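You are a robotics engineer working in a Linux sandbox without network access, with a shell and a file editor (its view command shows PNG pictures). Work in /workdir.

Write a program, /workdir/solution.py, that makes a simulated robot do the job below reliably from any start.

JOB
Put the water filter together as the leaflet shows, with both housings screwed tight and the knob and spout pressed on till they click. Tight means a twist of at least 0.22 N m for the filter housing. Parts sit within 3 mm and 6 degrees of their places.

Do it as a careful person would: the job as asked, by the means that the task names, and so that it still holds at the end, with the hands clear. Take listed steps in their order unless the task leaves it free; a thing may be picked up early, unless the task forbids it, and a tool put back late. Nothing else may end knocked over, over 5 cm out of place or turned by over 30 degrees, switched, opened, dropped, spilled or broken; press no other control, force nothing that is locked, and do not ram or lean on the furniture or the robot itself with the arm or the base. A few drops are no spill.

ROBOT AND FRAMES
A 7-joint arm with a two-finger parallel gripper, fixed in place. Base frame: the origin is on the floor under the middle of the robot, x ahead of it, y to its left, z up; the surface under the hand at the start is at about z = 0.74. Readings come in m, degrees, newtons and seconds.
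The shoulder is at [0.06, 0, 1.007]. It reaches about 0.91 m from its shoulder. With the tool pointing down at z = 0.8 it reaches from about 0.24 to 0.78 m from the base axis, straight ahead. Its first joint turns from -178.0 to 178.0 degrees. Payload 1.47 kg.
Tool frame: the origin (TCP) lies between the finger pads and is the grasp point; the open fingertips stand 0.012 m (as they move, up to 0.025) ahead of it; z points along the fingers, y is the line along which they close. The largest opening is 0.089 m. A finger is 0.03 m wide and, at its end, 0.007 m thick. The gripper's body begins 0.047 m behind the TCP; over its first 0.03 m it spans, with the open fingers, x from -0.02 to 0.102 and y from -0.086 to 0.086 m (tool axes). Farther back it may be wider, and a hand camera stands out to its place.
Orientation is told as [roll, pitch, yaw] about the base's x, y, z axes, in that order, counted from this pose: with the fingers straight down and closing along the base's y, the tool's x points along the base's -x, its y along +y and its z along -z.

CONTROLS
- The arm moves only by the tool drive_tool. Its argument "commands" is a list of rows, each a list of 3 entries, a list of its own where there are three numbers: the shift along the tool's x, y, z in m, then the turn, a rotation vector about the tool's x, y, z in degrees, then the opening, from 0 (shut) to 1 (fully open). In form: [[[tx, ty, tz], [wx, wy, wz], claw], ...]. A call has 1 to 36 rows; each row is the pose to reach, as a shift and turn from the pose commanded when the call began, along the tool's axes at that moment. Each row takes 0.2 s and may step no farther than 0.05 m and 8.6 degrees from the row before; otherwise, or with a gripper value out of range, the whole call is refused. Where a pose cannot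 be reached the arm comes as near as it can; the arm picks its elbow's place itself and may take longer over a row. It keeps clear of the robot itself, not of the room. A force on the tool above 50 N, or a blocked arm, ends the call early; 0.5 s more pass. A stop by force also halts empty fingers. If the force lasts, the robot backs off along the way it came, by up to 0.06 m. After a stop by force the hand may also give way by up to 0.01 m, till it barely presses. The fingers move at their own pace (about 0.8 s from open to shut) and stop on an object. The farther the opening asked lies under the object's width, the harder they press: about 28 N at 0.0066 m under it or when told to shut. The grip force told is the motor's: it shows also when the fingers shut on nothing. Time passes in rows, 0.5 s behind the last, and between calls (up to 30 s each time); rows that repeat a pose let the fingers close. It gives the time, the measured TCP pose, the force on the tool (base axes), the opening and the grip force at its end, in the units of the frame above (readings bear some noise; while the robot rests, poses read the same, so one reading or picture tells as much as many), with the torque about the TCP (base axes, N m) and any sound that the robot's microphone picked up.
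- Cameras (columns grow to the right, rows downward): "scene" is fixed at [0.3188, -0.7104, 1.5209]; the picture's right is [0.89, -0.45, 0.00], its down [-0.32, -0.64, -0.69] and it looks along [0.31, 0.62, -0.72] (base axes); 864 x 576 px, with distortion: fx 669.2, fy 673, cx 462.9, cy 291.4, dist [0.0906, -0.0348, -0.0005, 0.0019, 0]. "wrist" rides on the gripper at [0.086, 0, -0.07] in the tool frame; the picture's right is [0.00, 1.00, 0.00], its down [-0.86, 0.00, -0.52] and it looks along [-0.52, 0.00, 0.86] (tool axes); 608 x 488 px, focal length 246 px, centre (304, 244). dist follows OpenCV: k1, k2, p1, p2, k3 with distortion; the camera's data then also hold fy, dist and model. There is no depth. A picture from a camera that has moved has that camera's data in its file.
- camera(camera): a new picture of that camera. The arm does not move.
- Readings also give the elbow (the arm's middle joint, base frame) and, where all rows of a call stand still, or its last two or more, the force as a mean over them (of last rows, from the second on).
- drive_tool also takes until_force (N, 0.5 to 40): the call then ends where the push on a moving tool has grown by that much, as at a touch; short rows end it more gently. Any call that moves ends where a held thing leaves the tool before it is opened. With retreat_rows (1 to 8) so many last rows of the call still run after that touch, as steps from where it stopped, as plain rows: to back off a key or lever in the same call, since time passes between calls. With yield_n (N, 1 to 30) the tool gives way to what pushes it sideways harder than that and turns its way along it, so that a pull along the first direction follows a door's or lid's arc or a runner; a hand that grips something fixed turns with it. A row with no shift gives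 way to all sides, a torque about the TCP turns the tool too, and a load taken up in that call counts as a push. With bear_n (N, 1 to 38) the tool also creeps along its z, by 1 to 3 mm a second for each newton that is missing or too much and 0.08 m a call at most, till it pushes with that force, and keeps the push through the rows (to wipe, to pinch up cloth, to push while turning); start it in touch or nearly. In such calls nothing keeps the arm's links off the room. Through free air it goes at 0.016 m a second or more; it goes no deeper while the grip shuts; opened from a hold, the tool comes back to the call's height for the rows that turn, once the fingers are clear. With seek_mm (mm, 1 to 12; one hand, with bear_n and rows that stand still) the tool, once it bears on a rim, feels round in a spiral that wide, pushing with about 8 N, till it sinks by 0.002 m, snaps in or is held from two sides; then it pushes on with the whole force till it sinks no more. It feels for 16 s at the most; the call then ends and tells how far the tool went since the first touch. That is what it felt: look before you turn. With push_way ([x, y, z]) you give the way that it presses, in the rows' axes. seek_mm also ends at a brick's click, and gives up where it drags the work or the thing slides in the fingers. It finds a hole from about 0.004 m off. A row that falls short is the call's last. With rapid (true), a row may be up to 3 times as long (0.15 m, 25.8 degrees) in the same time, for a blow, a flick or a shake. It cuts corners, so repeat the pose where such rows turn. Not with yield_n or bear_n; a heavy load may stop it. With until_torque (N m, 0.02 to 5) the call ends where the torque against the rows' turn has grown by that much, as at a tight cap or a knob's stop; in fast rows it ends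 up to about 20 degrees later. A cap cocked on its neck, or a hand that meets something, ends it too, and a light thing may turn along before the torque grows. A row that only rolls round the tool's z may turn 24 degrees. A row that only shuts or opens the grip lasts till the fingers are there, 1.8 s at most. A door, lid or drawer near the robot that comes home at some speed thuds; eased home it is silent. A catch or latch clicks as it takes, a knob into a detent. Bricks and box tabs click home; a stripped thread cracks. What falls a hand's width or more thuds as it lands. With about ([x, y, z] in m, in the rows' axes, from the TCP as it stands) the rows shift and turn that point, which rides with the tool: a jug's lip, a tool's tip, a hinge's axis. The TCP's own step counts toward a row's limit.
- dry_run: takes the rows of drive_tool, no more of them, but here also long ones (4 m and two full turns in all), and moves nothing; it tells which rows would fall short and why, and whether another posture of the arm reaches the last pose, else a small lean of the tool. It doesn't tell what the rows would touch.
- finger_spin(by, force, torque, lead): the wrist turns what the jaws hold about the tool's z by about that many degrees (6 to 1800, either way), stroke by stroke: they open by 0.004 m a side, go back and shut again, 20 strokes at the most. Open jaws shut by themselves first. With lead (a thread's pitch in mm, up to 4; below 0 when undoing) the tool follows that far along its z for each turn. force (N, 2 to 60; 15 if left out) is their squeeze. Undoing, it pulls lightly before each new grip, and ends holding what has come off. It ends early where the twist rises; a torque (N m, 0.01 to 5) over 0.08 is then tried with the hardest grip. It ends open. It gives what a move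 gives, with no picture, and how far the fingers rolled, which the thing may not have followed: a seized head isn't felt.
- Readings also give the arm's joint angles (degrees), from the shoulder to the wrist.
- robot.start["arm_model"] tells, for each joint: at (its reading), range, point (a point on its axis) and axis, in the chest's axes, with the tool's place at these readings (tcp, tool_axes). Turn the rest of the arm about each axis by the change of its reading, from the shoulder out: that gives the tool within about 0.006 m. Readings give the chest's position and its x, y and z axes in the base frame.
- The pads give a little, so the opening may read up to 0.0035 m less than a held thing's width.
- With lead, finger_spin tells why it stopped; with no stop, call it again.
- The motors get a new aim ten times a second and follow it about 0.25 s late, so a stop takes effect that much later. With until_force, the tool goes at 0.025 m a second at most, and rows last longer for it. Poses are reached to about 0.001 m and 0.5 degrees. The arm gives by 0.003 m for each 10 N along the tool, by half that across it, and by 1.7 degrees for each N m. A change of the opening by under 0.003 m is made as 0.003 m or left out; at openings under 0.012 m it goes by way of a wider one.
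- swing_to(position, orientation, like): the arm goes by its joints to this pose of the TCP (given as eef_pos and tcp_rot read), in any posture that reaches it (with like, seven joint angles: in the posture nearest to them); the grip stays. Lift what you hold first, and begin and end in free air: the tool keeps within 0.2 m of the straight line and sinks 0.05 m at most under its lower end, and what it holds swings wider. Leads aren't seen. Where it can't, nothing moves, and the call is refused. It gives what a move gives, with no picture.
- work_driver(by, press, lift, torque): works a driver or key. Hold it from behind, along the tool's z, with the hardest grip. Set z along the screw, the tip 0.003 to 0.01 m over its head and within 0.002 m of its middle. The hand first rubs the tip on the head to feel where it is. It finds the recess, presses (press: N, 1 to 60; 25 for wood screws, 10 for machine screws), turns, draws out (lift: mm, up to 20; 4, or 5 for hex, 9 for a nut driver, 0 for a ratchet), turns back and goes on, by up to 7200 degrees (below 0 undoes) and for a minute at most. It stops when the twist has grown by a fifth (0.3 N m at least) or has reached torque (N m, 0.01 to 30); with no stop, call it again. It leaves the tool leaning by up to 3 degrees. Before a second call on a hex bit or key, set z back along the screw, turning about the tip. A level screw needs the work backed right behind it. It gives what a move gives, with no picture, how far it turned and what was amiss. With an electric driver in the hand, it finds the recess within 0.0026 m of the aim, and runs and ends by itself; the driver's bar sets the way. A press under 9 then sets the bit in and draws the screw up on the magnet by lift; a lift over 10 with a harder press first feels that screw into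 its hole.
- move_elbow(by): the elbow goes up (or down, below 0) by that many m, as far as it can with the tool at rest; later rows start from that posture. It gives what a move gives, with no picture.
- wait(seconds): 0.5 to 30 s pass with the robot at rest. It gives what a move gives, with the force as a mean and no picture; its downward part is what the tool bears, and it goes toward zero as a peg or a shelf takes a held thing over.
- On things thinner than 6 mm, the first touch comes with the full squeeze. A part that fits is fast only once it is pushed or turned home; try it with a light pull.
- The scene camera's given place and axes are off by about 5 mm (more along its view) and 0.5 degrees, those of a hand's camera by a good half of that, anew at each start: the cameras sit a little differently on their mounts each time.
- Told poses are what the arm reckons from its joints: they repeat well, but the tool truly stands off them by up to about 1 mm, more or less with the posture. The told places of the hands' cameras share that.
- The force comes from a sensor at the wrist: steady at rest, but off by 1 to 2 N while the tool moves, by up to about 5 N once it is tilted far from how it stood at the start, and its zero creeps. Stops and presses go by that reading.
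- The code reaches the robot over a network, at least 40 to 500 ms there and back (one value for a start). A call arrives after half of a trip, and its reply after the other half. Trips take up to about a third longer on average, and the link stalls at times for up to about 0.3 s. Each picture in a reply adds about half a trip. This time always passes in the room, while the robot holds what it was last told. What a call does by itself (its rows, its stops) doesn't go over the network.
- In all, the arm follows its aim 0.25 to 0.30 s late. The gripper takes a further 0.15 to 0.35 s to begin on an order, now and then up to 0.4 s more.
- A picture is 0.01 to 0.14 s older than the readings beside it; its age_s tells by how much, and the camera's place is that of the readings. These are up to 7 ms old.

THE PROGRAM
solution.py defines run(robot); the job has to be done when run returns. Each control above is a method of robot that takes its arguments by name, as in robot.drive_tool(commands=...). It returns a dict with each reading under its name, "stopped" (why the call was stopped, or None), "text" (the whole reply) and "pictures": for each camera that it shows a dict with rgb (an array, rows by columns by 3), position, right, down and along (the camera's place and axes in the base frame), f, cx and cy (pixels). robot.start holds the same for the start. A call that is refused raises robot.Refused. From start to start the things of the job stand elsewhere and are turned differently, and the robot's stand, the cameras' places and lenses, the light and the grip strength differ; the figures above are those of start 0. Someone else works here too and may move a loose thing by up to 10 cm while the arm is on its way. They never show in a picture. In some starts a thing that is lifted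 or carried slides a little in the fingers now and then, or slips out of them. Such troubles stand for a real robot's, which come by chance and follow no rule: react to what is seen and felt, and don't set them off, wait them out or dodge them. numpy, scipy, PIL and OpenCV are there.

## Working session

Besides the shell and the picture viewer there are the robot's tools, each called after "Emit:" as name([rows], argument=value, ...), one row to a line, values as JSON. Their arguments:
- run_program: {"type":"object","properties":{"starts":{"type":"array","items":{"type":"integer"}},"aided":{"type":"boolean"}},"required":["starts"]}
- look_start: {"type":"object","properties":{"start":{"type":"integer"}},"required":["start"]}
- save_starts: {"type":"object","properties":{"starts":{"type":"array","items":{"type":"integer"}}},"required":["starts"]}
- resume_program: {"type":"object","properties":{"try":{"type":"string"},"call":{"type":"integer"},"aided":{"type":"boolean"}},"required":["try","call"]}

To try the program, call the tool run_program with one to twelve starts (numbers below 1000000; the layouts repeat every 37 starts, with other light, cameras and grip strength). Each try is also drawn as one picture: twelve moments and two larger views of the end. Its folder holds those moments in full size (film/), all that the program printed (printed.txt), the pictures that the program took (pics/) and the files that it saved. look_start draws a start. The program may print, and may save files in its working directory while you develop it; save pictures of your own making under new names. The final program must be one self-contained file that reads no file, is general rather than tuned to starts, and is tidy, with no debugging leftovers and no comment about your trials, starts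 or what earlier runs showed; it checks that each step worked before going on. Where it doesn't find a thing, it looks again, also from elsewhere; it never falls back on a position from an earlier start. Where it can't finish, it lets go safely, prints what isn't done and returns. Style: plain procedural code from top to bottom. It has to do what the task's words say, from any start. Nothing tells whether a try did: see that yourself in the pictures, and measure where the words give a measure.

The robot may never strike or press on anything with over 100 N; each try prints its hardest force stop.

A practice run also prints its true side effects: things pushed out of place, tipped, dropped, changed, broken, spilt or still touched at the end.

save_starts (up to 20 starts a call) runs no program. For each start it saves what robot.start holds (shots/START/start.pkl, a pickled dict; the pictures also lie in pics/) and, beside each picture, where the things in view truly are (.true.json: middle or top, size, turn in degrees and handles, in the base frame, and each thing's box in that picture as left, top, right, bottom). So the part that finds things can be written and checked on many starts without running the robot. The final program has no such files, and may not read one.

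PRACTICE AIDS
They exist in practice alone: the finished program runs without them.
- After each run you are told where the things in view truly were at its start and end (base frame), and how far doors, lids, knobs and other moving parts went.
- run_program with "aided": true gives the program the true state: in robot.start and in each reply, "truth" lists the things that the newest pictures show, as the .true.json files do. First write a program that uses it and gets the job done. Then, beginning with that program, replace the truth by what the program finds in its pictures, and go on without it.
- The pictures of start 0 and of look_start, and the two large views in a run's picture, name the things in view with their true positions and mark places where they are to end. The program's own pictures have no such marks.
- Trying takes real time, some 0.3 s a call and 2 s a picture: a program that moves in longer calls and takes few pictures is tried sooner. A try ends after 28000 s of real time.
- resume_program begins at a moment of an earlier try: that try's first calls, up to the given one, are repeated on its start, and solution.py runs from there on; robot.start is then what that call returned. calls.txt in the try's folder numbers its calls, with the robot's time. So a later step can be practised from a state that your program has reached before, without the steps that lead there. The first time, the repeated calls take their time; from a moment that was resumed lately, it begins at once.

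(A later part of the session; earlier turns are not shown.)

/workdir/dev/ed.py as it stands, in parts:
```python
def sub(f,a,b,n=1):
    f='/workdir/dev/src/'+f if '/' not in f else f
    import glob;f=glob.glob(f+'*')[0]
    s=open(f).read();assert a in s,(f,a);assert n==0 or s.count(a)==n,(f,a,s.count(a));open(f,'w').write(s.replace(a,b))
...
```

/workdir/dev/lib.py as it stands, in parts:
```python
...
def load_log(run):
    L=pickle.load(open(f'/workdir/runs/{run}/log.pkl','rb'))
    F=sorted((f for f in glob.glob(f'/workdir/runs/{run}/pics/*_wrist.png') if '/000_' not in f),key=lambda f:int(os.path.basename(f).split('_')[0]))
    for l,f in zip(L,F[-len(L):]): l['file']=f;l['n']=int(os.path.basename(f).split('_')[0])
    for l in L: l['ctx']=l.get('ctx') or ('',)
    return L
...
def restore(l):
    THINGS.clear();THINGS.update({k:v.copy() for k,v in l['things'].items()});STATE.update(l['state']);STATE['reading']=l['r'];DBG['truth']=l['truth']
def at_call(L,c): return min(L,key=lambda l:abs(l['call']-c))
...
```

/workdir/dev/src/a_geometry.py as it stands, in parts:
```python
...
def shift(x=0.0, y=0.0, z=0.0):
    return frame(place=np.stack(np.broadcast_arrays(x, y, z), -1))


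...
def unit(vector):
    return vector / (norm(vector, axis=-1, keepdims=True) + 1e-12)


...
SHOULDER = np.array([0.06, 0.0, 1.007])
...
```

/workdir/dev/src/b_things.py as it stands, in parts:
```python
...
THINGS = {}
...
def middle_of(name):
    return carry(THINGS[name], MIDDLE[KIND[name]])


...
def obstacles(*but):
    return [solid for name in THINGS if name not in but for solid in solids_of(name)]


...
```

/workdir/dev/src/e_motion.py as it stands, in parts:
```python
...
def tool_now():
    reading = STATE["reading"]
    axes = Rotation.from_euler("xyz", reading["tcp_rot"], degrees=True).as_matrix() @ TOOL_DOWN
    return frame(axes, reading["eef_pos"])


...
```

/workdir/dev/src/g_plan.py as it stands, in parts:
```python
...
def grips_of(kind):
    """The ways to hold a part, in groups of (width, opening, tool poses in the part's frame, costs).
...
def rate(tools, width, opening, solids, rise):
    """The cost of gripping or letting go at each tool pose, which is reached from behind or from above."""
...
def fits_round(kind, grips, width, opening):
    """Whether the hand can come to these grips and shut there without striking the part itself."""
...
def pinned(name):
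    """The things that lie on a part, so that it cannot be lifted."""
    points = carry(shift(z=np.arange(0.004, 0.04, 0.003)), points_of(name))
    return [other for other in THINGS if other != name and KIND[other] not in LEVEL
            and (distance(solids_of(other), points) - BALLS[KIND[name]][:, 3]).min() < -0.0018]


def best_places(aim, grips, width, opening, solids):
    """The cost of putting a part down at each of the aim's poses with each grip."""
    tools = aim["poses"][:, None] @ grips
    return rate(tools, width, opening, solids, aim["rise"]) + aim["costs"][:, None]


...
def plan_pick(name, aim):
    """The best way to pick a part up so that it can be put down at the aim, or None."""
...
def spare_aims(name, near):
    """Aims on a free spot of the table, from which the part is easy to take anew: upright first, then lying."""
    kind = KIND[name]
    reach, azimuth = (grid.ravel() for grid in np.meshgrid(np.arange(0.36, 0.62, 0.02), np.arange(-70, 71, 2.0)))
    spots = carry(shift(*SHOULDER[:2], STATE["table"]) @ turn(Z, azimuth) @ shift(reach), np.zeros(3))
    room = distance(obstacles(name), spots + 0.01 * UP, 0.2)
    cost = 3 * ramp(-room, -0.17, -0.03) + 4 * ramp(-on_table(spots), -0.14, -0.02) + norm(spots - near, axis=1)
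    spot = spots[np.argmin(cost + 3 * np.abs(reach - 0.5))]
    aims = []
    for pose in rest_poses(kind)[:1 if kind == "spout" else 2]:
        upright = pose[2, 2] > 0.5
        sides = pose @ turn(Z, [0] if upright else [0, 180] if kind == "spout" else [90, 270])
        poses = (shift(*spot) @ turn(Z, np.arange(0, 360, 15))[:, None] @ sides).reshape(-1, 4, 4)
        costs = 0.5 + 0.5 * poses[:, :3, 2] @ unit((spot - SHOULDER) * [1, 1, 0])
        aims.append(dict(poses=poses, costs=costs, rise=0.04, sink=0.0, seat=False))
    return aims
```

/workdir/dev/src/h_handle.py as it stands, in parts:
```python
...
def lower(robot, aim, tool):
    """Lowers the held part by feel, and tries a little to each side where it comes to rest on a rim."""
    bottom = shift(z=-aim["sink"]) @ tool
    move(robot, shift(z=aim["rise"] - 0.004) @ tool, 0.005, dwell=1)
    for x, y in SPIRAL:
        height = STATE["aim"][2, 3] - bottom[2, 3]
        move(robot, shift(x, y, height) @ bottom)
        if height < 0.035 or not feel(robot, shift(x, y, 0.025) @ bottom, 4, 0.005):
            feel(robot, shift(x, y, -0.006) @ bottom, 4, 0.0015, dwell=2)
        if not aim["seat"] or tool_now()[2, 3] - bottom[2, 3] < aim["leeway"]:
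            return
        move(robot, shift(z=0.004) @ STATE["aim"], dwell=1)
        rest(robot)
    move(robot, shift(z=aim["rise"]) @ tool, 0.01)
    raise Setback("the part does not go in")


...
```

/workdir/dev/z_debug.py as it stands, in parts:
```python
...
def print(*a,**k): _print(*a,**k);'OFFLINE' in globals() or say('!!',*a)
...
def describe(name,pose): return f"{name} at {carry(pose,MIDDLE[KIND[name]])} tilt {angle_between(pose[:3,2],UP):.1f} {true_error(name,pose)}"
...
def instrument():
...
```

```bash
cd /workdir && cat dev/src/i_job.py; cat dev/z_debug.py; cat dev/build.sh dev/ed.py dev/tr.sh dev/lib.py
```

```text
# ---------------------------------------------------------------- the job

def seat_pose(spot, height):
    """A pose on the base, in mm from its top; a spout's hook points to the base's front there."""
    return THINGS["base"] @ shift(*np.multiply(spot + (BASE_TOP + height,), MM)) @ turn(Z, 180)


def off_seat(name, seat):
    """How far a part stands to the side of a seat and above it, in mm, and by how many degrees it leans."""
    offset = (carry(THINGS[name], MIDDLE[KIND[name]] * UP) - carry(seat, MIDDLE[KIND[name]] * UP)) / MM
    return norm(offset[:2]), offset[2], angle_between(THINGS[name][:3, 2], seat[:3, 2])


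def is_at(name, seat, aside, above, lean):
    offset = off_seat(name, seat)
    return offset[0] < aside and -3 < offset[1] < above and offset[2] < lean


def seat_aim(name, seat):
    """The aim that brings a part to its seat, turned in any way that keeps it clear of the others."""
    kind = KIND[name]
    above, sink, rise, leeway = APPROACH[kind.split()[-1]]
    yaws = np.arange(-180, 180, 15)
    poses = shift(z=above) @ seat @ turn(Z, yaws)
    costs = np.zeros(len(yaws))
    if kind == "spout":
        room = clearance(BALLS[kind], poses, obstacles(name, "base"))
        costs = np.where(room > 0.008, 0.3 * np.abs(yaws) / 180, np.inf)
    return dict(poses=poses, costs=costs, rise=rise, sink=sink, leeway=leeway, seat=True)


def from_above(point, ahead):
    """Upright tool poses, turned in all ways, that have point that far ahead of the TCP."""
    return shift(*point) @ turn(Z, np.arange(0, 360, 15)) @ frame(TOOL_DOWN) @ shift(z=-ahead)


def bring(robot, name, seat):
    """Takes a part one step nearer to its seat: onto it, or to where it can be gripped better."""
    near = carry(THINGS["base"], (-0.2, 0, 0))
    if not STATE["held"]:
        aims = [seat_aim(name, seat)] + spare_aims(name, near)
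        blocking = pinned(name)
        plan = None if blocking else next(filter(None, (plan_pick(name, aim) for aim in aims)), None)
        if plan is None:
            loose = [other for other in THINGS if other != name and KIND[other] not in LEVEL
                     and other not in STATE["fitted"]]
            loose.sort(key=lambda other: distance(solids_of(other), points_of(name), 0.2).min())
            return set_aside(robot, [other for other in loose if other in blocking] + loose[:3])
        pick(robot, name, plan)
    put_down(robot, [seat_aim(name, seat)] + spare_aims(name, near))


def set_aside(robot, names):
    """Moves the first of some parts that can be gripped to a free spot."""
    for name in names:
        inspect(robot, name)
        aims = spare_aims(name, middle_of(name))
        plan = None if pinned(name) else next(filter(None, (plan_pick(name, aim) for aim in aims)), None)
        if plan:
            pick(robot, name, plan)
            return put_down(robot, aims)
    raise Setback("no grip can be found")


def screw_down(robot, name, seat):
    """Turns a housing by its top till the twist rises; tells whether it got tight."""
    top = carry(seat, (0, 0, 0.1355 + off_seat(name, seat)[1] * MM))
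    tool = hover(robot, from_above(top, 0.0075)[:, None], 0.05)[0]
    if feel(robot, tool, 5, 0.004, dwell=2):
        raise Setback("the hand met something over the housing")
    tight = False
    for _ in range(4):
        if not tight:
            reply = note(robot.finger_spin(by=540, force=15, torque=TIGHT, lead=3))
            tight = "torque asked for" in (reply["stopped"] or "")
    rest(robot)
    let_go(robot, 0.05)
    return tight


def press_knob(robot, name, seat):
    top = carry(seat, (0, 0, 0.023))
    return press(robot, from_above(top, fingertip(0)), top, seat[:3, 3])


def spout_yaw(seat):
    """By how many degrees the hook has to turn back to the front, without passing the housings."""
    return (heading(THINGS["spout"][:3, 0]) - heading(seat[:3, 0]) + 76) % 360 - 76


def press_spout(robot, name, seat):
    """Turns the spout by its hook till it points to the front, and presses it home; tells whether it clicked."""
    crown = np.array([0.026, 0, 0.1555])
    across = shift(*crown) @ turn(Z, [0, 180]) @ frame(TOOL_DOWN)
    for _ in range(3):
        poses = seat @ turn(Z, np.linspace(spout_yaw(seat), 0, int(abs(spout_yaw(seat)) / 5) + 3))
        path = hover(robot, poses @ across[:, None] @ shift(z=-0.009), 0.036)
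        if feel(robot, path[0], 5, 0.004, dwell=2) or not 0.004 < jaws(robot, 0) < 0.014:
            raise Setback("the fingers missed the spout's hook")
        for part in np.array_split(path[1:], len(path) // 30 + 1):
            drive(robot, np.concatenate([part, part[-1:], part[-1:]]))
        let_go(robot, 0.03)
        THINGS[name] = seat
        inspect(robot, name)
        if is_at(name, seat, 5, 7, 4) and abs(spout_yaw(seat)) < 4:
            return press(robot, seat @ across @ shift(z=-fingertip(0)), carry(seat, crown), seat[:3, 3])
    raise Setback("the spout does not stay turned to the front")


TIGHT = 0.3
APPROACH = dict(ring=(0.034, 0.0065, 0.02, 0.01), cartridge=(0.0, 0.0, 0.045, 0.008), housing=(0.009, 0.0, 0.125, 0.008),
                knob=(0.002, 0.0, 0.035, 0.007), spout=(0.002, 0.0, 0.04, 0.007))
STEPS = [("ring", OUTER_BOSS, 0, (2.5, 2.2, 4), None),
         ("ring", INNER_BOSS, 0, (2.5, 2.2, 4), None),
         ("white cartridge", OUTER_BOSS, 14.5, (2.5, 2.2, 4), None),
         ("black cartridge", INNER_BOSS, 14.5, (2.5, 2.2, 4), None),
         ("housing", OUTER_BOSS, 3.5, (5, 14, 6), screw_down),
         ("housing", INNER_BOSS, 3.5, (5, 14, 6), screw_down),
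         ("knob", STEM, 0, (3, 7, 10), press_knob),
         ("spout", SPOUT_HOLE, -15.5, (12, 7, 9), press_spout)]


def do_step(robot, kind, spot, height, placed, make_fast):
    """Brings a part of this kind to its seat and makes it fast; tells whether that worked."""
    seat = seat_pose(spot, height)
    for _ in range(12):
        try:
            names = [name for name in KIND if KIND[name] == kind and name not in STATE["fitted"]]
            name = min(names, key=lambda name: norm(middle_of(name) - seat[:3, 3]) if name in THINGS else 9)
            if STATE["held"] and STATE["held"][0] not in names:
                put_down(robot, spare_aims(STATE["held"][0], tool_now()[:3, 3]))
            if STATE["held"]:
                bring(robot, STATE["held"][0], seat)
                continue
            inspect(robot, name, [seat])
            if name not in STATE["fast"] and not is_at(name, seat, *placed):
                bring(robot, name, seat)
            elif name not in STATE["fast"] and make_fast:
                if make_fast(robot, name, seat):
                    STATE["fast"].add(name)
            elif is_at(name, seat, 3, 3, 5):
                THINGS[name] = seat
                STATE["fitted"].add(name)
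                return True
        except (Setback, robot.Refused) as setback:
            print(f"{kind}: {setback}")
            recover(robot)
    return False


def recover(robot):
    for _ in range(2):
        try:
            return withdraw(robot)
        except (Setback, robot.Refused) as setback:
            print(f"drawing back: {setback}")


def run(robot):
    note(robot.start)
    STATE["aim"] = tool_now()
    survey(robot, *SWEEPS[0])
    for step in STEPS:
        if not do_step(robot, *step):
            print("not done:", step[0])
            break
    overview(robot, [heading(THINGS["base"][:3, 3])], 0.5)


# ======================================================= DEBUG (not part of the final program)
import pickle,time,types,traceback,functools
np.set_printoptions(precision=4,suppress=True,linewidth=220)
LOG=[];DBG=dict(calls=0,truth=None,cache={})
def snapshot(): return dict(things={k:v.copy() for k,v in THINGS.items()},state={k:(set(v) if isinstance(v,set) else v) for k,v in STATE.items() if k!='reading'})
TR=[];_print=print
def say(*a): TR.append(f"[{DBG['calls']}] "+' '.join(map(str,a))+'\n');'OFFLINE' in globals() and _print(*a)
def print(*a,**k): _print(*a,**k);'OFFLINE' in globals() or say('!!',*a)
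def spy(robot):
    ns=types.SimpleNamespace(start=robot.start,Refused=robot.Refused)
    def wrapf(n):
        def f(**kw):
            try: r=getattr(robot,n)(**kw)
            except robot.Refused as e: say('    REFUSED',n,str(e)[:200]);raise
            DBG['calls']+=1
            if n=='camera':
                DBG['truth']=r.get('truth')
                LOG.append(dict(pic={k:v for k,v in r['pictures'][kw['camera']].items() if k!='rgb'},truth=r.get('truth'),r={k:v for k,v in STATE['reading'].items() if k not in('pictures','text')},call=DBG['calls'],ctx=DBG.get('ctx'),**snapshot()))
            else:
                ex={k:v for k,v in r.items() if k in('heard','fingers rolled','the tool went since the first touch') or k.startswith('out of')}
                if (r['stopped'] or ex): say(f"    {n} {(r['stopped'] or '')[:70].replace('the force on the tool changed by as much as','dF')} {str(ex)[:150] if ex else ''} z={r['eef_pos'][2]} F={r['force']} w={r['width']}")
            return r
        return f
    for n in('swing_to','drive_tool','wait','camera','finger_spin','dry_run'): setattr(ns,n,wrapf(n))
    return ns
CENTRE=dict(spout=(0.0213,0,0.0785),housing=(0,0,0.067),knob=(0,0,0.011))
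def true_error(name,pose):
    k=KIND[name].split()[0];T=DBG['truth'] or []
    m=carry(pose,CENTRE.get(k,MIDDLE[KIND[name]]))
    c=[(np.array(t['centre'])-m,t) for t in T if k in t['name']]
    if not c: return ''
    d,t=min(c,key=lambda x:norm(x[0]));return f"err {np.round(-d*1e3,1)} true tilt {t['tilt']} yaw {t['yaw']}"
def describe(name,pose): return f"{name} at {carry(pose,MIDDLE[KIND[name]])} tilt {angle_between(pose[:3,2],UP):.1f} {true_error(name,pose)}"
def dump(): pickle.dump(LOG,open('log.pkl','wb'))
def trace(fn,after=None,before=None,ctx=False):
    g=globals()[fn]
    def f(*a,**k):
        t0=time.process_time();old=DBG.get('ctx')
        if ctx: DBG['ctx']=(fn,)+tuple(x for x in a if isinstance(x,str))
        b=before(*a,**k) if before else None
        try: r=g(*a,**k)
        finally: DBG['ctx']=old
        if after: after(r,b,time.process_time()-t0,*a,**k)
        return r
    globals()[fn]=f
def tinfo(T): return f"tilt {angle_between(T[:3,2],-UP):.0f} yz {T[2,1]:.2f} xz {T[2,0]:.2f} spare {spare_reach(T):.3f}"
def instrument():
    def a_fit(r,b,t,*a,**k): DBG['met']=r[1];DBG.setdefault('fits',[]).append(r)
    trace('fit',a_fit)
    trace('survey',lambda r,b,t,*a:say(f'survey {t:.0f}s missing',missing(),'base',THINGS['base'][:3,3],round(heading(THINGS['base'][:3,0]),1)),ctx=True)
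    trace('inspect',lambda r,b,t,robot,n,*a:say(f'inspect {t:.0f}s',describe(n,THINGS[n])),ctx=True)
    trace('find_missing',None,lambda robot,n:n in missing() and say('find_missing',n,missing()),ctx=True)
    def a_track(r,b,t,*a):
        for n,p in b.items():
            if n in STATE['lost']: say('  track: lost',n)
            elif norm(middle_of(n)-p)>0.008: say('  track: moved',np.round(norm(middle_of(n)-p)*1e3),describe(n,THINGS[n]))
    trace('keep_track',a_track,lambda *a:{n:middle_of(n) for n in THINGS if n not in STATE['lost']})
    trace('plan_pick',lambda r,b,t,n,aim:say(f"plan {n} seat={aim['seat']} {t:.0f}s",r and f"cost {r['cost']:.2f} w {r['width']:.3f}/{r['opening']:.3f} lean {angle_between(r['grip'][:3,2],-UP):.0f} tcp {r['grip'][:3,3]*1e3} "+tinfo(r['tool'])))
    trace('pick',lambda r,b,t,robot,n,p:say(f"picked met {DBG['met']:.2f} w {opening_now()} dz {(STATE['held'][1]@p['grip'])[2,3]*1e3:.1f}"),ctx=True)
    def a_hold(r,b,t,robot):
        n,h=STATE['held'];P,m=DBG['fits'][0];sc=[1e3,1e3,1e3,57.3,57.3,57.3]
        say(f"hold met {m:.2f}/{max(f[1] for f in DBG['fits']):.2f} w {opening_now()} d",np.round(difference(inv(tool_now())@P,b,np.zeros(3))*sc,1),'TAKEN '+str(np.round(difference(h,b,np.zeros(3))*sc,1)) if h is not b and KIND[n]!='ring' else '',true_error(n,tool_now()@h))
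    trace('check_hold',a_hold,lambda robot:(DBG.pop('fits',0),STATE['held'][1])[1],ctx=True)
    trace('plan_place',lambda r,b,t,aims:say(f"place seat={r[0]['seat']} {t:.0f}s",tinfo(r[1]@inv(STATE['held'][1]))))
    trace('lower',lambda r,b,t,robot,aim,tool:say('lowered',np.round((tool_now()[:3,3]-tool[:3,3])*1e3+[0,0,aim['sink']*1e3],1),'F',STATE['reading']['force']))
    trace('push',lambda r,b,t,robot,force,*a:DBG.setdefault('push',[]).append((round(norm(force)),np.round(r.get('mean force',r['force'])).tolist())))
    trace('press',lambda r,b,t,*a:say('press',r,DBG.pop('push',[])[-4:]))
    trace('is_at',lambda r,b,t,n,seat,*a:off_seat(n,seat)[0]<30 and say('  is_at',r,np.round(off_seat(n,seat),1),round(wrap(heading(THINGS[n][:3,0])-heading(seat[:3,0])),1) if n=='spout' else ''))
    trace('do_step',lambda r,b,t,robot,k,*a:say('=====',k,r,f"t={STATE['reading']['time_s']:.0f}"))
if 'OFFLINE' not in globals():
    instrument();_run=run
    def run(robot):
        try: _run(spy(robot))
        except Exception: traceback.print_exc(file=__import__('sys').stdout)
        finally:
            dump();print('cpu',round(time.process_time()),'pics',len(LOG));open('trace.txt','w').write(''.join(TR))
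cd /workdir; cat dev/src/[a-y]_*.py dev/z_debug.py $1 > solution.py; python3 -c "import solution" && echo built
def sub(f,a,b,n=1):
    f='/workdir/dev/src/'+f if '/' not in f else f
    import glob;f=glob.glob(f+'*')[0]
    s=open(f).read();assert a in s,(f,a);assert n==0 or s.count(a)==n,(f,a,s.count(a));open(f,'w').write(s.replace(a,b))
def func(f,name,text):
    """replace a whole top-level function"""
    import glob,re;f=glob.glob('/workdir/dev/src/'+f+'*')[0];s=open(f).read()
    m=re.search(r'^def '+name+r'\(.*?(?=^\S|\Z)',s.replace('\ndef '+name+'(','\ndef '+name+'(',1),re.S|re.M)
    i=s.index('def '+name+'(');j=re.search(r'^\S',s[i+4:][s[i+4:].index('\n'):],re.M)
    j=len(s) if j is None else i+4+s[i+4:].index('\n')+j.start()
    open(f,'w').write(s[:i]+(text.strip('\n')+'\n\n\n' if text.strip() else '')+s[j:])
# usage: tr.sh run from to
awk -F'[][]' -v a=${2:-0} -v b=${3:-99999} '$2>=a && $2<=b' /workdir/runs/$1/trace.txt | cut -c1-${4:-165} | sed 's/  */ /g; s/drive_tool stopped in row/row/; s/: dF was ask[e]* / /' | uniq -f1
import sys,glob,os
OFFLINE=True
for _f in sorted(glob.glob('/workdir/dev/src/[a-y]_*.py'))+['/workdir/dev/z_debug.py']: exec(compile(open(_f).read(),_f,'exec'))
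def tool_of(r): return frame(Rotation.from_euler('xyz',r['tcp_rot'],degrees=True).as_matrix()@TOOL_DOWN,r['eef_pos'])
def load_log(run):
    L=pickle.load(open(f'/workdir/runs/{run}/log.pkl','rb'))
    F=sorted((f for f in glob.glob(f'/workdir/runs/{run}/pics/*_wrist.png') if '/000_' not in f),key=lambda f:int(os.path.basename(f).split('_')[0]))
    for l,f in zip(L,F[-len(L):]): l['file']=f;l['n']=int(os.path.basename(f).split('_')[0])
    for l in L: l['ctx']=l.get('ctx') or ('',)
    return L
def rgb_of(l): return cv2.imread(l['file'])[...,::-1].copy()
def view_of(l):
    rgb=rgb_of(l);return dict(make_view(dict(l['pic'],rgb=rgb),tool_of(l['r']),max(0,l['r']['width'])),rgb=rgb)
def restore(l):
    THINGS.clear();THINGS.update({k:v.copy() for k,v in l['things'].items()});STATE.update(l['state']);STATE['reading']=l['r'];DBG['truth']=l['truth']
def at_call(L,c): return min(L,key=lambda l:abs(l['call']-c))
def overlay(view,name,pose,size=300,half=None):
    cam=view['tool']@STATE['camera'];so=place(SHAPES[KIND[name]],pose);P,_=edges_of(so,cam[:3,3]);P=P[~hidden(so+view['hand']+obstacles(name),cam[:3,3],P)]
    uv=project(view,P) if len(P) else project(view,pose[None,:3,3]);uc=np.clip(uv,0,[608,488]);c=(uc.min(0)+uc.max(0))/2;h=half or min(304,max(np.ptp(uc,axis=0).max()/2+10,25));s=size/2/h
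    a=cv2.warpAffine(view['rgb'],np.array([[s,0,size/2-s*c[0]],[0,s,size/2-s*c[1]]]),(size,size),flags=cv2.INTER_CUBIC)
    for u in (uv-c)*s+size/2: cv2.circle(a,tuple(np.rint(u*16).clip(-1e6,1e6).astype(int).tolist()),14,(255,0,255),-1,cv2.LINE_AA,4)
    return a
def sheet(ims,cols=6,f='/tmp/a.png'):
    ims=list(ims)
    while len(ims)%cols and len(ims)>cols: ims.append(ims[0]*0)
    cv2.imwrite(f,np.vstack([np.hstack(ims[i:i+cols]) for i in range(0,len(ims),cols)])[...,::-1])
```

View /workdir/start0/pics/000_scene.png

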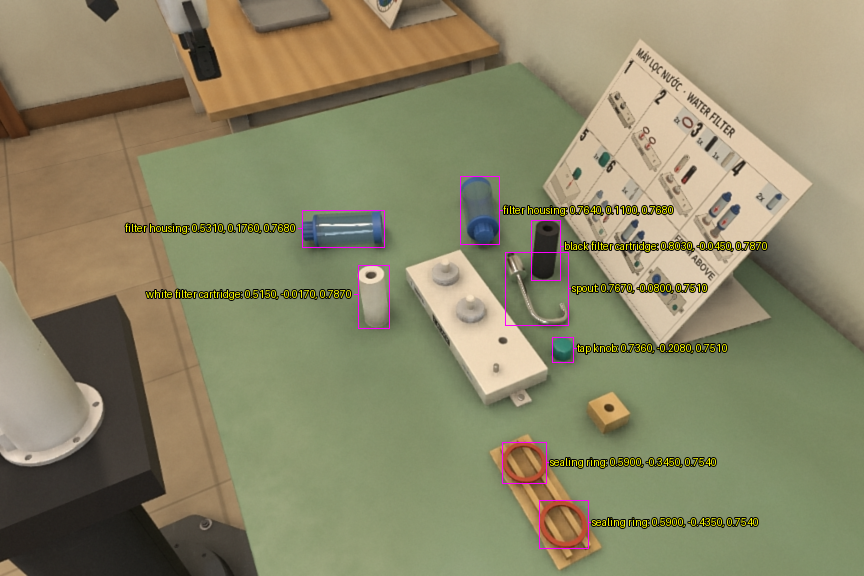

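```bash
cd /workdir && ls runs | tail -20; for s in 1; do bash dev/tr.sh 018_start$s 0 9999 | head -90; done; cat /tmp/t3.py
```

```text
015_start2
015_start3
015_start4
015_start5
015_start6
015_start7
015_start8
015_start9
016_start0
016_start18
016_start21
016_start5
017_start0
017_start5
018_start1
018_start18
018_start2
018_start21
018_start3
018_start6
[51] survey 30s missing [] base [ 0.6402 -0.0997 0.7399] 0.1
[60] inspect 1s first ring at [ 0.5904 -0.3448 0.7539] tilt 0.0 err [ 0.4 0.2 -0.1] true tilt 0 yaw -90.0
[60] plan first ring seat=True 0s cost 1.14 w 0.011/0.022 lean 0 tcp [ 0. 22.4 27.8465] tilt 0 yz -0.00 xz -0.00 spare 0.091
[69] row 10 z=0.7776 F=[-0.5, 0.2, 1.0] w=0.022
[72] picked met 0.88 w 0.0109 dz -1.4
[74] hold met 0.83/0.83 w 0.0109 d [-0.2 0.5 0.2 0.3 -0.6 -0. ] err [-0.2 -0.1 -0.3] true tilt 0 yaw -90.0
[74] place seat=True 0s tilt 1 yz 0.00 xz 0.01 spare 0.129
[75] swing_to the held thing left the tool; the commanded pose is now the measured o {'heard': 'thud'} z=0.8857 F=[-0.2, -0.3, -0.2] w=0.0
[75] !! ring: the held thing left the tool; the commanded pose is now the measured one
[94] inspect 2s second ring at [ 0.6716 -0.3783 0.7419] tilt 0.0 
[94] plan second ring seat=True 0s cost 1.36 w 0.011/0.022 lean 0 tcp [ 0. 22.4 27.8465] tilt 0 yz 0.00 xz -0.00 spare 0.025
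[101] row 10 z=0.7653 F=[-0.2, -0.1, 0.7] w=0.022
[104] picked met 0.92 w 0.0096 dz -1.3
[106] hold met 0.78/0.78 w 0.0096 d [ 0.9 0.2 -0. 0.1 -1.7 -0. ] err [ 0.3 -0.1 -0.1] true tilt 180 yaw -158.0
[106] place seat=True 0s tilt 2 yz 0.00 xz 0.03 spare 0.161
[111] hold met 0.80/0.80 w 0.0096 d [-0.2 -0.1 0.6 -0.4 0.1 -0. ] err [ 0.2 -0.3 -0.9] true tilt 178 yaw -152.0
[114] row 20 z=0.8194 F=[-0.4, -0.2, 0.7] w=0.0096
[114] lowered [ 0.6 -0.3 -3.2] F [-0.4, -0.2, 0.7]
[125] inspect 1s second ring at [ 0.6398 -0.0079 0.7699] tilt 0.0 
[125] is_at True [ 0.5 -0. 0. ] 
[125] ===== ring True t=251
[126] find_missing first ring ['first ring']
[149] inspect 3s first ring at [ 0.5903 -0.4347 0.7539] tilt 0.0 
[149] plan first ring seat=True 0s cost 1.09 w 0.011/0.022 lean 0 tcp [ 0. 22.4 27.8465] tilt 0 yz -0.00 xz -0.00 spare 0.040
[158] row 9 z=0.7774 F=[-0.7, 0.3, 1.1] w=0.022
[161] picked met 0.85 w 0.0109 dz -1.4
[163] hold met 0.80/0.80 w 0.0109 d [-0.1 0.5 0.2 0.3 -0.7 -0. ] 
[163] place seat=True 0s tilt 1 yz 0.01 xz 0.01 spare 0.124
[167] hold met 0.81/0.81 w 0.0109 d [-0.2 -0.1 0.4 -0.4 0.1 -0. ] 
[170] row 21 z=0.8192 F=[-0.6, 0.0, 0.7] w=0.0109
[170] lowered [ 0.7 0.4 -2.9] F [-0.6, 0.0, 0.7]
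[180] inspect 1s first ring at [ 0.6407 -0.0956 0.7699] tilt 0.0 
[180] is_at True [ 0.4 -0. 0. ] 
[180] ===== ring True t=348
[192] inspect 1s white cartridge at [ 0.5494 -0.167 0.7874] tilt 0.0 
[192] plan white cartridge seat=True 3s cost 0.01 w 0.038/0.054 lean 0 tcp [ 0. 0. 70.0413] tilt 0 yz -0.00 xz -0.00 spare 0.203
[203] picked met 0.74 w 0.0381 dz 0.5
[205] hold met 0.64/0.64 w 0.0381 d [-0.1 0.1 -0.5 0.1 0.1 -0. ] 
[205] place seat=True 0s tilt 0 yz -0.00 xz 0.00 spare 0.135
[209] hold met 0.67/0.67 w 0.0375 d [-0.6 0.1 -0.3 0.1 -0. 0. ] 
[213] row 20 z=0.8525 F=[-0.6, 0.3, 0.9] w=0.0375
[213] lowered [ 0.7 0. -0.5] F [-0.6, 0.3, 0.9]
[225] inspect 1s white cartridge at [ 0.6403 -0.0076 0.8295] tilt 0.0 
[225] is_at True [ 0.3 -0.4 0. ] 
[225] ===== white cartridge True t=428
[237] inspect 1s black cartridge at [ 0.4735 -0.0692 0.7874] tilt 0.0 
[237] plan black cartridge seat=True 3s cost 0.01 w 0.038/0.054 lean 0 tcp [ 0. 0. 70.0413] tilt 0 yz 0.00 xz 0.00 spare 0.300
[249] picked met 0.76 w 0.0381 dz 0.2
[251] hold met 0.48/0.59 w 0.0381 d [-0.5 0. -3.4 -0. 1.8 0. ] TAKEN [ 7.1 0.1 12.7 0. -10.7 0. ] 
[251] place seat=True 0s tilt 11 yz 0.00 xz 0.19 spare 0.181
[255] hold met 0.58/0.58 w 0.0375 d [-0.5 0. 0.1 0. 0. 0. ] 
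[259] row 15 z=0.8714 F=[-0.4, -0.1, -0.1] w=0.0372
[259] lowered [-0. 0.4 7.6] F [-0.4, -0.1, -0.1]
[271] inspect 1s black cartridge at [ 0.6399 -0.0955 0.8289] tilt 0.2 
[271] is_at True [ 0.3 -1. 0.2] 
[271] ===== black cartridge True t=509
[283] inspect 2s first housing at [0.6979 0.0822 0.7678] tilt 90.0 
[283] plan first housing seat=True 2s cost 1.52 w 0.056/0.072 lean 90 tcp [ 5.572 0. 44.75 ] tilt 0 yz 0.00 xz 0.00 spare 0.092
[292] picked met 0.55 w 0.0539 dz 0.1
[294] hold met 0.57/0.57 w 0.0539 d [ 0.2 0.1 -0.2 -0. 1. -0.1] 
[294] place seat=True 0s tilt 90 yz -0.00 xz 1.00 spare 0.283
[299] hold met 0.68/0.68 w 0.0539 d [ 0.1 0. -0.5 -0. 1.3 -0.2] 
[303] row 19 z=0.8262 F=[0.0, 0.0, 0.2] w=0.0539
[303] lowered [0.1 0.1 1. ] F [0.0, 0.0, 0.2]
[306] !! housing: the first housing could not be measured
[327] ===== housing False t=878
[327] !! not done: housing
[327] !! cpu 324 pics 55
exec(open('/workdir/dev/lib.py').read());instrument()
for run in ('016_start0','016_start5','016_start18','016_start21'):
    L=load_log(run);restore(L[-1]);print(run)
    for n in list(KIND)[2:]:
        ls=[l for l in L if l.get('for')==n];V=[view_of(l) for l in ls];p=middle_of(n)
        if not locate(n,V,p,0.15): print('not found',n)
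    for kind,spot,h,_,_ in STEPS:
        n=[n for n in KIND if KIND[n]==kind and n not in STATE['fitted']][0];seat=seat_pose(spot,h)
        if n not in THINGS: continue
        if pinned(n): print('pinned',pinned(n))
        for aim in [seat_aim(n,seat)]+spare_aims(n,seat[:3,3]):
            if plan_pick(n,aim): break
        THINGS[n]=seat;STATE['fitted'].add(n)
```

```bash
cd /workdir && bash dev/tr.sh 018_start18 0 9999 | head -40; bash dev/tr.sh 018_start2 0 9999 | head -20;  bash dev/tr.sh 018_start21 0 9999 | head -20
```

```text
[51] survey 32s missing [] base [0.5895 0.3506 0.7399] 0.1
[60] inspect 1s second ring at [0.5402 0.1057 0.7539] tilt 0.0 err [ 0.2 0.7 -0.1] true tilt 0 yaw -90.0
[71] inspect 2s spout at [0.5245 0.2002 0.7623] tilt 93.3 err [ 0.5 -0.6 -0.8] true tilt 93 yaw -177.0
[71] plan spout seat=False 4s None
[83] inspect 2s spout at [0.5248 0.1997 0.7629] tilt 93.3 err [ 0.8 -1. -0.2] true tilt 93 yaw -177.0
[83] plan spout seat=False 4s None
[94] inspect 1s first ring at [0.5401 0.0157 0.754 ] tilt 0.0 err [ 0.1 0.7 -0. ] true tilt 0 yaw -90.0
[94] plan first ring seat=False 0s cost 1.67 w 0.011/0.022 lean 0 tcp [ 0. 22.4 27.8465] tilt 0 yz -0.00 xz -0.00 spare 0.243
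[104] row 7 z=0.7773 F=[0.1, -0.2, 0.2] w=0.0224
[107] picked met 0.86 w 0.0106 dz -1.4
[109] hold met 0.80/0.80 w 0.0106 d [-0.2 0.2 0.9 1. -0.5 -0. ] err [-0.5 0.6 -0.3] true tilt 0 yaw -90.0
[109] place seat=False 0s tilt 1 yz 0.02 xz 0.01 spare 0.217
[113] hold met 0.79/0.79 w 0.0106 d [ 0.3 0. -0.3 -0.2 -0.3 -0. ] err [-0.6 0.4 -0.3] true tilt 1 yaw -91.0
[117] row 20 z=0.7662 F=[-0.4, 0.3, 1.2] w=0.0106
[117] lowered [ 0.4 -0. -1. ] F [-0.4, 0.3, 1.2]
[130] inspect 1s second ring at [0.5403 0.1058 0.7539] tilt 0.0 err [ 0.3 0.8 -0.1] true tilt 0 yaw -90.0
[142] inspect 2s spout at [0.5249 0.2002 0.7624] tilt 93.0 err [ 0.9 -0.6 -0.5] true tilt 93 yaw -177.0
[142] plan spout seat=False 4s None
[154] inspect 2s spout at [0.5245 0.1997 0.7629] tilt 93.1 err [ 0.6 -1. -0.2] true tilt 93 yaw -177.0
[154] plan spout seat=False 3s None
[165] inspect 1s knob at [0.6598 0.2161 0.7499] tilt 0.0 err [-0.2 1.1 -0.1] true tilt 0 yaw 75.0
[165] plan knob seat=False 0s cost 1.55 w 0.030/0.046 lean 0 tcp [ 0. 0. 32.6297] tilt 0 yz 0.00 xz 0.00 spare 0.085
[174] picked met 0.65 w 0.0296 dz 0.3
[176] hold met 0.61/0.61 w 0.0296 d [-0. 0. 0.8 0. -1.1 0. ] err [-0.3 0.6 -0.2] true tilt 0 yaw 75.0
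[176] place seat=False 0s tilt 0 yz 0.00 xz 0.00 spare 0.343
[181] hold met 0.64/0.64 w 0.0296 d [ 0.3 0. 1. 0. -2. 0. ] err [-0.3 -0. 0.4] true tilt 0 yaw 70.0
[185] row 19 z=0.7733 F=[0.1, -0.3, 0.4] w=0.0296
[185] lowered [0.1 0.3 0.4] F [0.1, -0.3, 0.4]
[196] inspect 1s second ring at [0.5401 0.1058 0.754 ] tilt 0.0 err [ 0.1 0.8 -0. ] true tilt 0 yaw -90.0
[206] inspect 1s spout at [0.5245 0.2 0.7621] tilt 93.3 err [ 0.6 -0.7 -0.9] true tilt 93 yaw -177.0
[206] plan spout seat=False 3s None
[218] inspect 1s spout at [0.5247 0.1998 0.7623] tilt 93.3 err [ 0.7 -1. -0.7] true tilt 93 yaw -177.0
[218] plan spout seat=False 3s None
[230] inspect 2s second housing at [0.5041 0.3728 0.7678] tilt 90.0 err [-0.2 0.4 -0.2] true tilt 90 yaw -137.0
[230] plan second housing seat=False 0s cost 2.15 w 0.056/0.072 lean 70 tcp [ 16.7713 0. 102.5267] tilt 28 yz 0.34 xz -0.32 spare 0.126
[241] picked met 0.61 w 0.0555 dz -0.4
[243] hold met 0.71/0.71 w 0.0555 d [-0.1 0. 0.3 -0. -0.3 -0. ] err [-0.2 -0.7 0.2] true tilt 90 yaw -16.0
[243] place seat=False 0s tilt 70 yz 0.00 xz 0.94 spare 0.371
[245] REFUSED swing_to it found no way there; nothing moved
[250] hold met 0.73/0.73 w 0.0555 d [-0. -0. 1. 0. -0.4 0.1] err [-0.7 -0. -1.9] true tilt 0 yaw -100.0
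[46] survey 30s missing [] base [0.59 0.1 0.7407] 0.0
[57] inspect 1s second ring at [ 0.54 -0.1447 0.7547] tilt 0.0 err [-0. 0.3 0.7] true tilt 0 yaw -90.0
[57] plan second ring seat=True 0s cost 1.11 w 0.011/0.022 lean 0 tcp [ 0. 22.4 27.8465] tilt 0 yz 0.00 xz 0.00 spare 0.222
[67] row 9 z=0.777 F=[-0.2, 0.1, 0.7] w=0.0225
[70] picked met 0.85 w 0.0097 dz -2.2
[72] hold met 0.80/0.80 w 0.0097 d [ 0.5 0. 0.7 0.5 -0.7 -0. ] err [-1.1 0.4 0.2] true tilt 0 yaw -91.0
[72] place seat=True 0s tilt 1 yz 0.01 xz 0.01 spare 0.169
[77] hold met 0.81/0.81 w 0.0097 d [-0. -0.1 0.1 0. -0.1 -0. ] err [-0.4 -0.2 -0.1] true tilt 1 yaw -86.0
[80] row 21 z=0.8193 F=[-0.5, 0.0, 0.7] w=0.0101
[80] lowered [ 0.7 -0.1 -3.2] F [-0.5, 0.0, 0.7]
[91] inspect 1s second ring at [0.5901 0.1915 0.7706] tilt 0.0 err [ 0.1 -0.5 0.6] true tilt 0 yaw -81.0
[91] is_at True [ 0.4 -0. 0. ] 
[91] ===== ring True t=169
[104] inspect 1s first ring at [ 0.5397 -0.2348 0.7546] tilt 0.0 err [-0.3 0.2 0.6] true tilt 0 yaw -90.0
[104] plan first ring seat=True 0s cost 1.07 w 0.011/0.022 lean 0 tcp [ 0. 22.4 27.8465] tilt 0 yz -0.00 xz -0.00 spare 0.190
[114] row 11 z=0.7771 F=[-0.3, 0.5, 0.9] w=0.0225
[117] picked met 0.82 w 0.0107 dz -2.4
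[119] hold met 0.77/0.77 w 0.0107 d [-0.1 0.1 0.2 0.2 -0.3 0. ] err [-0.7 -0.2 0.7] true tilt 0 yaw -89.0
[119] !! ring: no place for the held part
[122] hold met 0.77/0.77 w 0.0107 d [-0.2 0.1 0.3 0.2 -0.1 -0. ] err [-0.9 -0. 0.5] true tilt 0 yaw -89.0
[48] survey 31s missing [] base [ 0.5905 -0.1494 0.7393] -0.1
[59] inspect 1s first ring at [ 0.5404 -0.3865 0.7533] tilt 0.0 err [ 1.4 0.5 -0.7] true tilt 0 yaw -88.0
[59] plan first ring seat=True 0s cost 1.23 w 0.011/0.022 lean 0 tcp [ 0. 22.4 27.8465] tilt 0 yz -0.00 xz -0.00 spare 0.110
[69] row 8 z=0.7779 F=[-0.1, 0.1, 0.4] w=0.0224
[72] picked met 0.84 w 0.0101 dz -0.3
[74] hold met 0.81/0.81 w 0.0101 d [ 0.1 -0.5 0.4 0.1 -0.1 -0. ] err [ 0.5 1. -0.9] true tilt 0 yaw -89.0
[74] place seat=True 0s tilt 0 yz 0.00 xz 0.00 spare 0.198
[79] hold met 0.82/0.82 w 0.0101 d [-0. 0.1 0.4 0.3 -0.3 -0. ] err [ 0.1 1.1 -1.5] true tilt 1 yaw -84.0
[82] row 19 z=0.8196 F=[-0.5, -0.4, 0.6] w=0.0101
[82] lowered [-0.5 0.5 -3. ] F [-0.5, -0.4, 0.6]
[94] inspect 1s first ring at [ 0.5915 -0.0571 0.7693] tilt 0.0 err [ 1.5 0.9 -0.7] true tilt 0 yaw -96.0
[94] is_at True [0.8 0.1 0.1] 
[94] ===== ring True t=166
[106] inspect 1s second ring at [ 0.4969 -0.4944 0.7553] tilt 12.6 err [0.9 0.6 0.3] true tilt 167 yaw -69.0
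[106] plan second ring seat=True 0s cost 0.70 w 0.011/0.022 lean 0 tcp [ 0. 22.4 27.8465] tilt 13 yz 0.19 xz 0.11 spare 0.058
[118] picked met 0.74 w 0.0104 dz -6.7
[120] hold met 0.79/0.79 w 0.0104 d [-0.2 -0.6 1.2 -0.1 0.1 -0. ] err [ 0.7 0.4 -1. ] true tilt 167 yaw -69.0
[120] !! ring: no place for the held part
[123] hold met 0.80/0.80 w 0.0104 d [-0. -0. 0.2 0.1 -0.2 -0. ] err [ 0.7 0.4 -1. ] true tilt 167 yaw -69.0
[123] !! ring: no place for the held part
```

```bash
cd /workdir && cat > /tmp/e1.py <<'EOF'
exec(open('/workdir/dev/ed.py').read())
sub('g_',"""        costs = 0.5 + 0.5 * poses[:, :3, 2] @ unit((spot - SHOULDER) * [1, 1, 0])
        aims.append(dict(poses=poses, costs=costs, rise=0.04, sink=0.0, seat=False))""","""        costs = 0.5 + 0.5 * poses[:, :3, 2] @ unit((spot - SHOULDER) * [1, 1, 0])
        aims.append(dict(poses=shift(z=0.008) @ poses, costs=costs, sink=0.008, rise=0.035, leeway=np.inf))""")
sub('h_',"""        if not aim["seat"] or tool_now()""","""        if tool_now()""")
sub('i_',", leeway=leeway, seat=True)",", leeway=leeway)")
sub('i_',"ring=(0.034, 0.0065, 0.02, 0.01)","ring=(0.042, 0.0145, 0.015, 0.02)")
sub('/workdir/dev/z_debug.py',"""seat={aim['seat']}""","""seat={aim['leeway']<9}""")
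sub('/workdir/dev/z_debug.py',"""seat={r[0]['seat']}""","""seat={r[0]['leeway']<9}""")
EOF
python3 /tmp/e1.py; cat > /tmp/t4.py <<'EOF'
exec(open('/workdir/dev/lib.py').read());instrument()
L=load_log('018_start18');l=at_call(L,83);restore(l)
print(describe('spout',THINGS['spout']),pinned('spout'),pinned('second ring'))
aims=spare_aims('spout',middle_of('spout'))
print(aims[0]['poses'][0])
plan_pick('spout',aims[0])
solids=obstacles('spout')
for width, opening, grips, costs in grips_of('spout'):
    picks=rate(THINGS['spout']@grips,width,opening,solids,0.04)
    ok=np.isfinite(picks);print(width,opening,len(grips),ok.sum())
    if ok.any():
        g=grips[ok];fr=fits_round('spout',g,width,opening);print(' round',fr.sum())
        pl=best_places(aims[0],g[fr],width,opening,solids);print(' place',np.isfinite(pl).any(0).sum())
EOF
python3 /tmp/t4.py
```

```text
spout at [0.5245 0.2002 0.7623] tilt 93.3 err [ 0.5 -0.6 -0.8] true tilt 93 yaw -177.0 [] ['spout']
[[ 1.      0.      0.      0.491 ]
 [ 0.     -0.0628 -0.998  -0.1252]
 [ 0.      0.998  -0.0628  0.7635]
 [ 0.      0.      0.      1.    ]]
plan spout seat=False 2s cost 1.23 w 0.028/0.044 lean 90 tcp [ 4.5889 17.1261 37.3333] tilt 9 yz 0.14 xz 0.06 spare 0.256
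0.028 0.044 14592 74
 round 73
 place 73
0.028 0.035 14592 211
 round 207
 place 180
0.0086 0.0246 21888 60
 round 24
 place 24
0.0086 0.0156 21888 90
 round 41
 place 41
```

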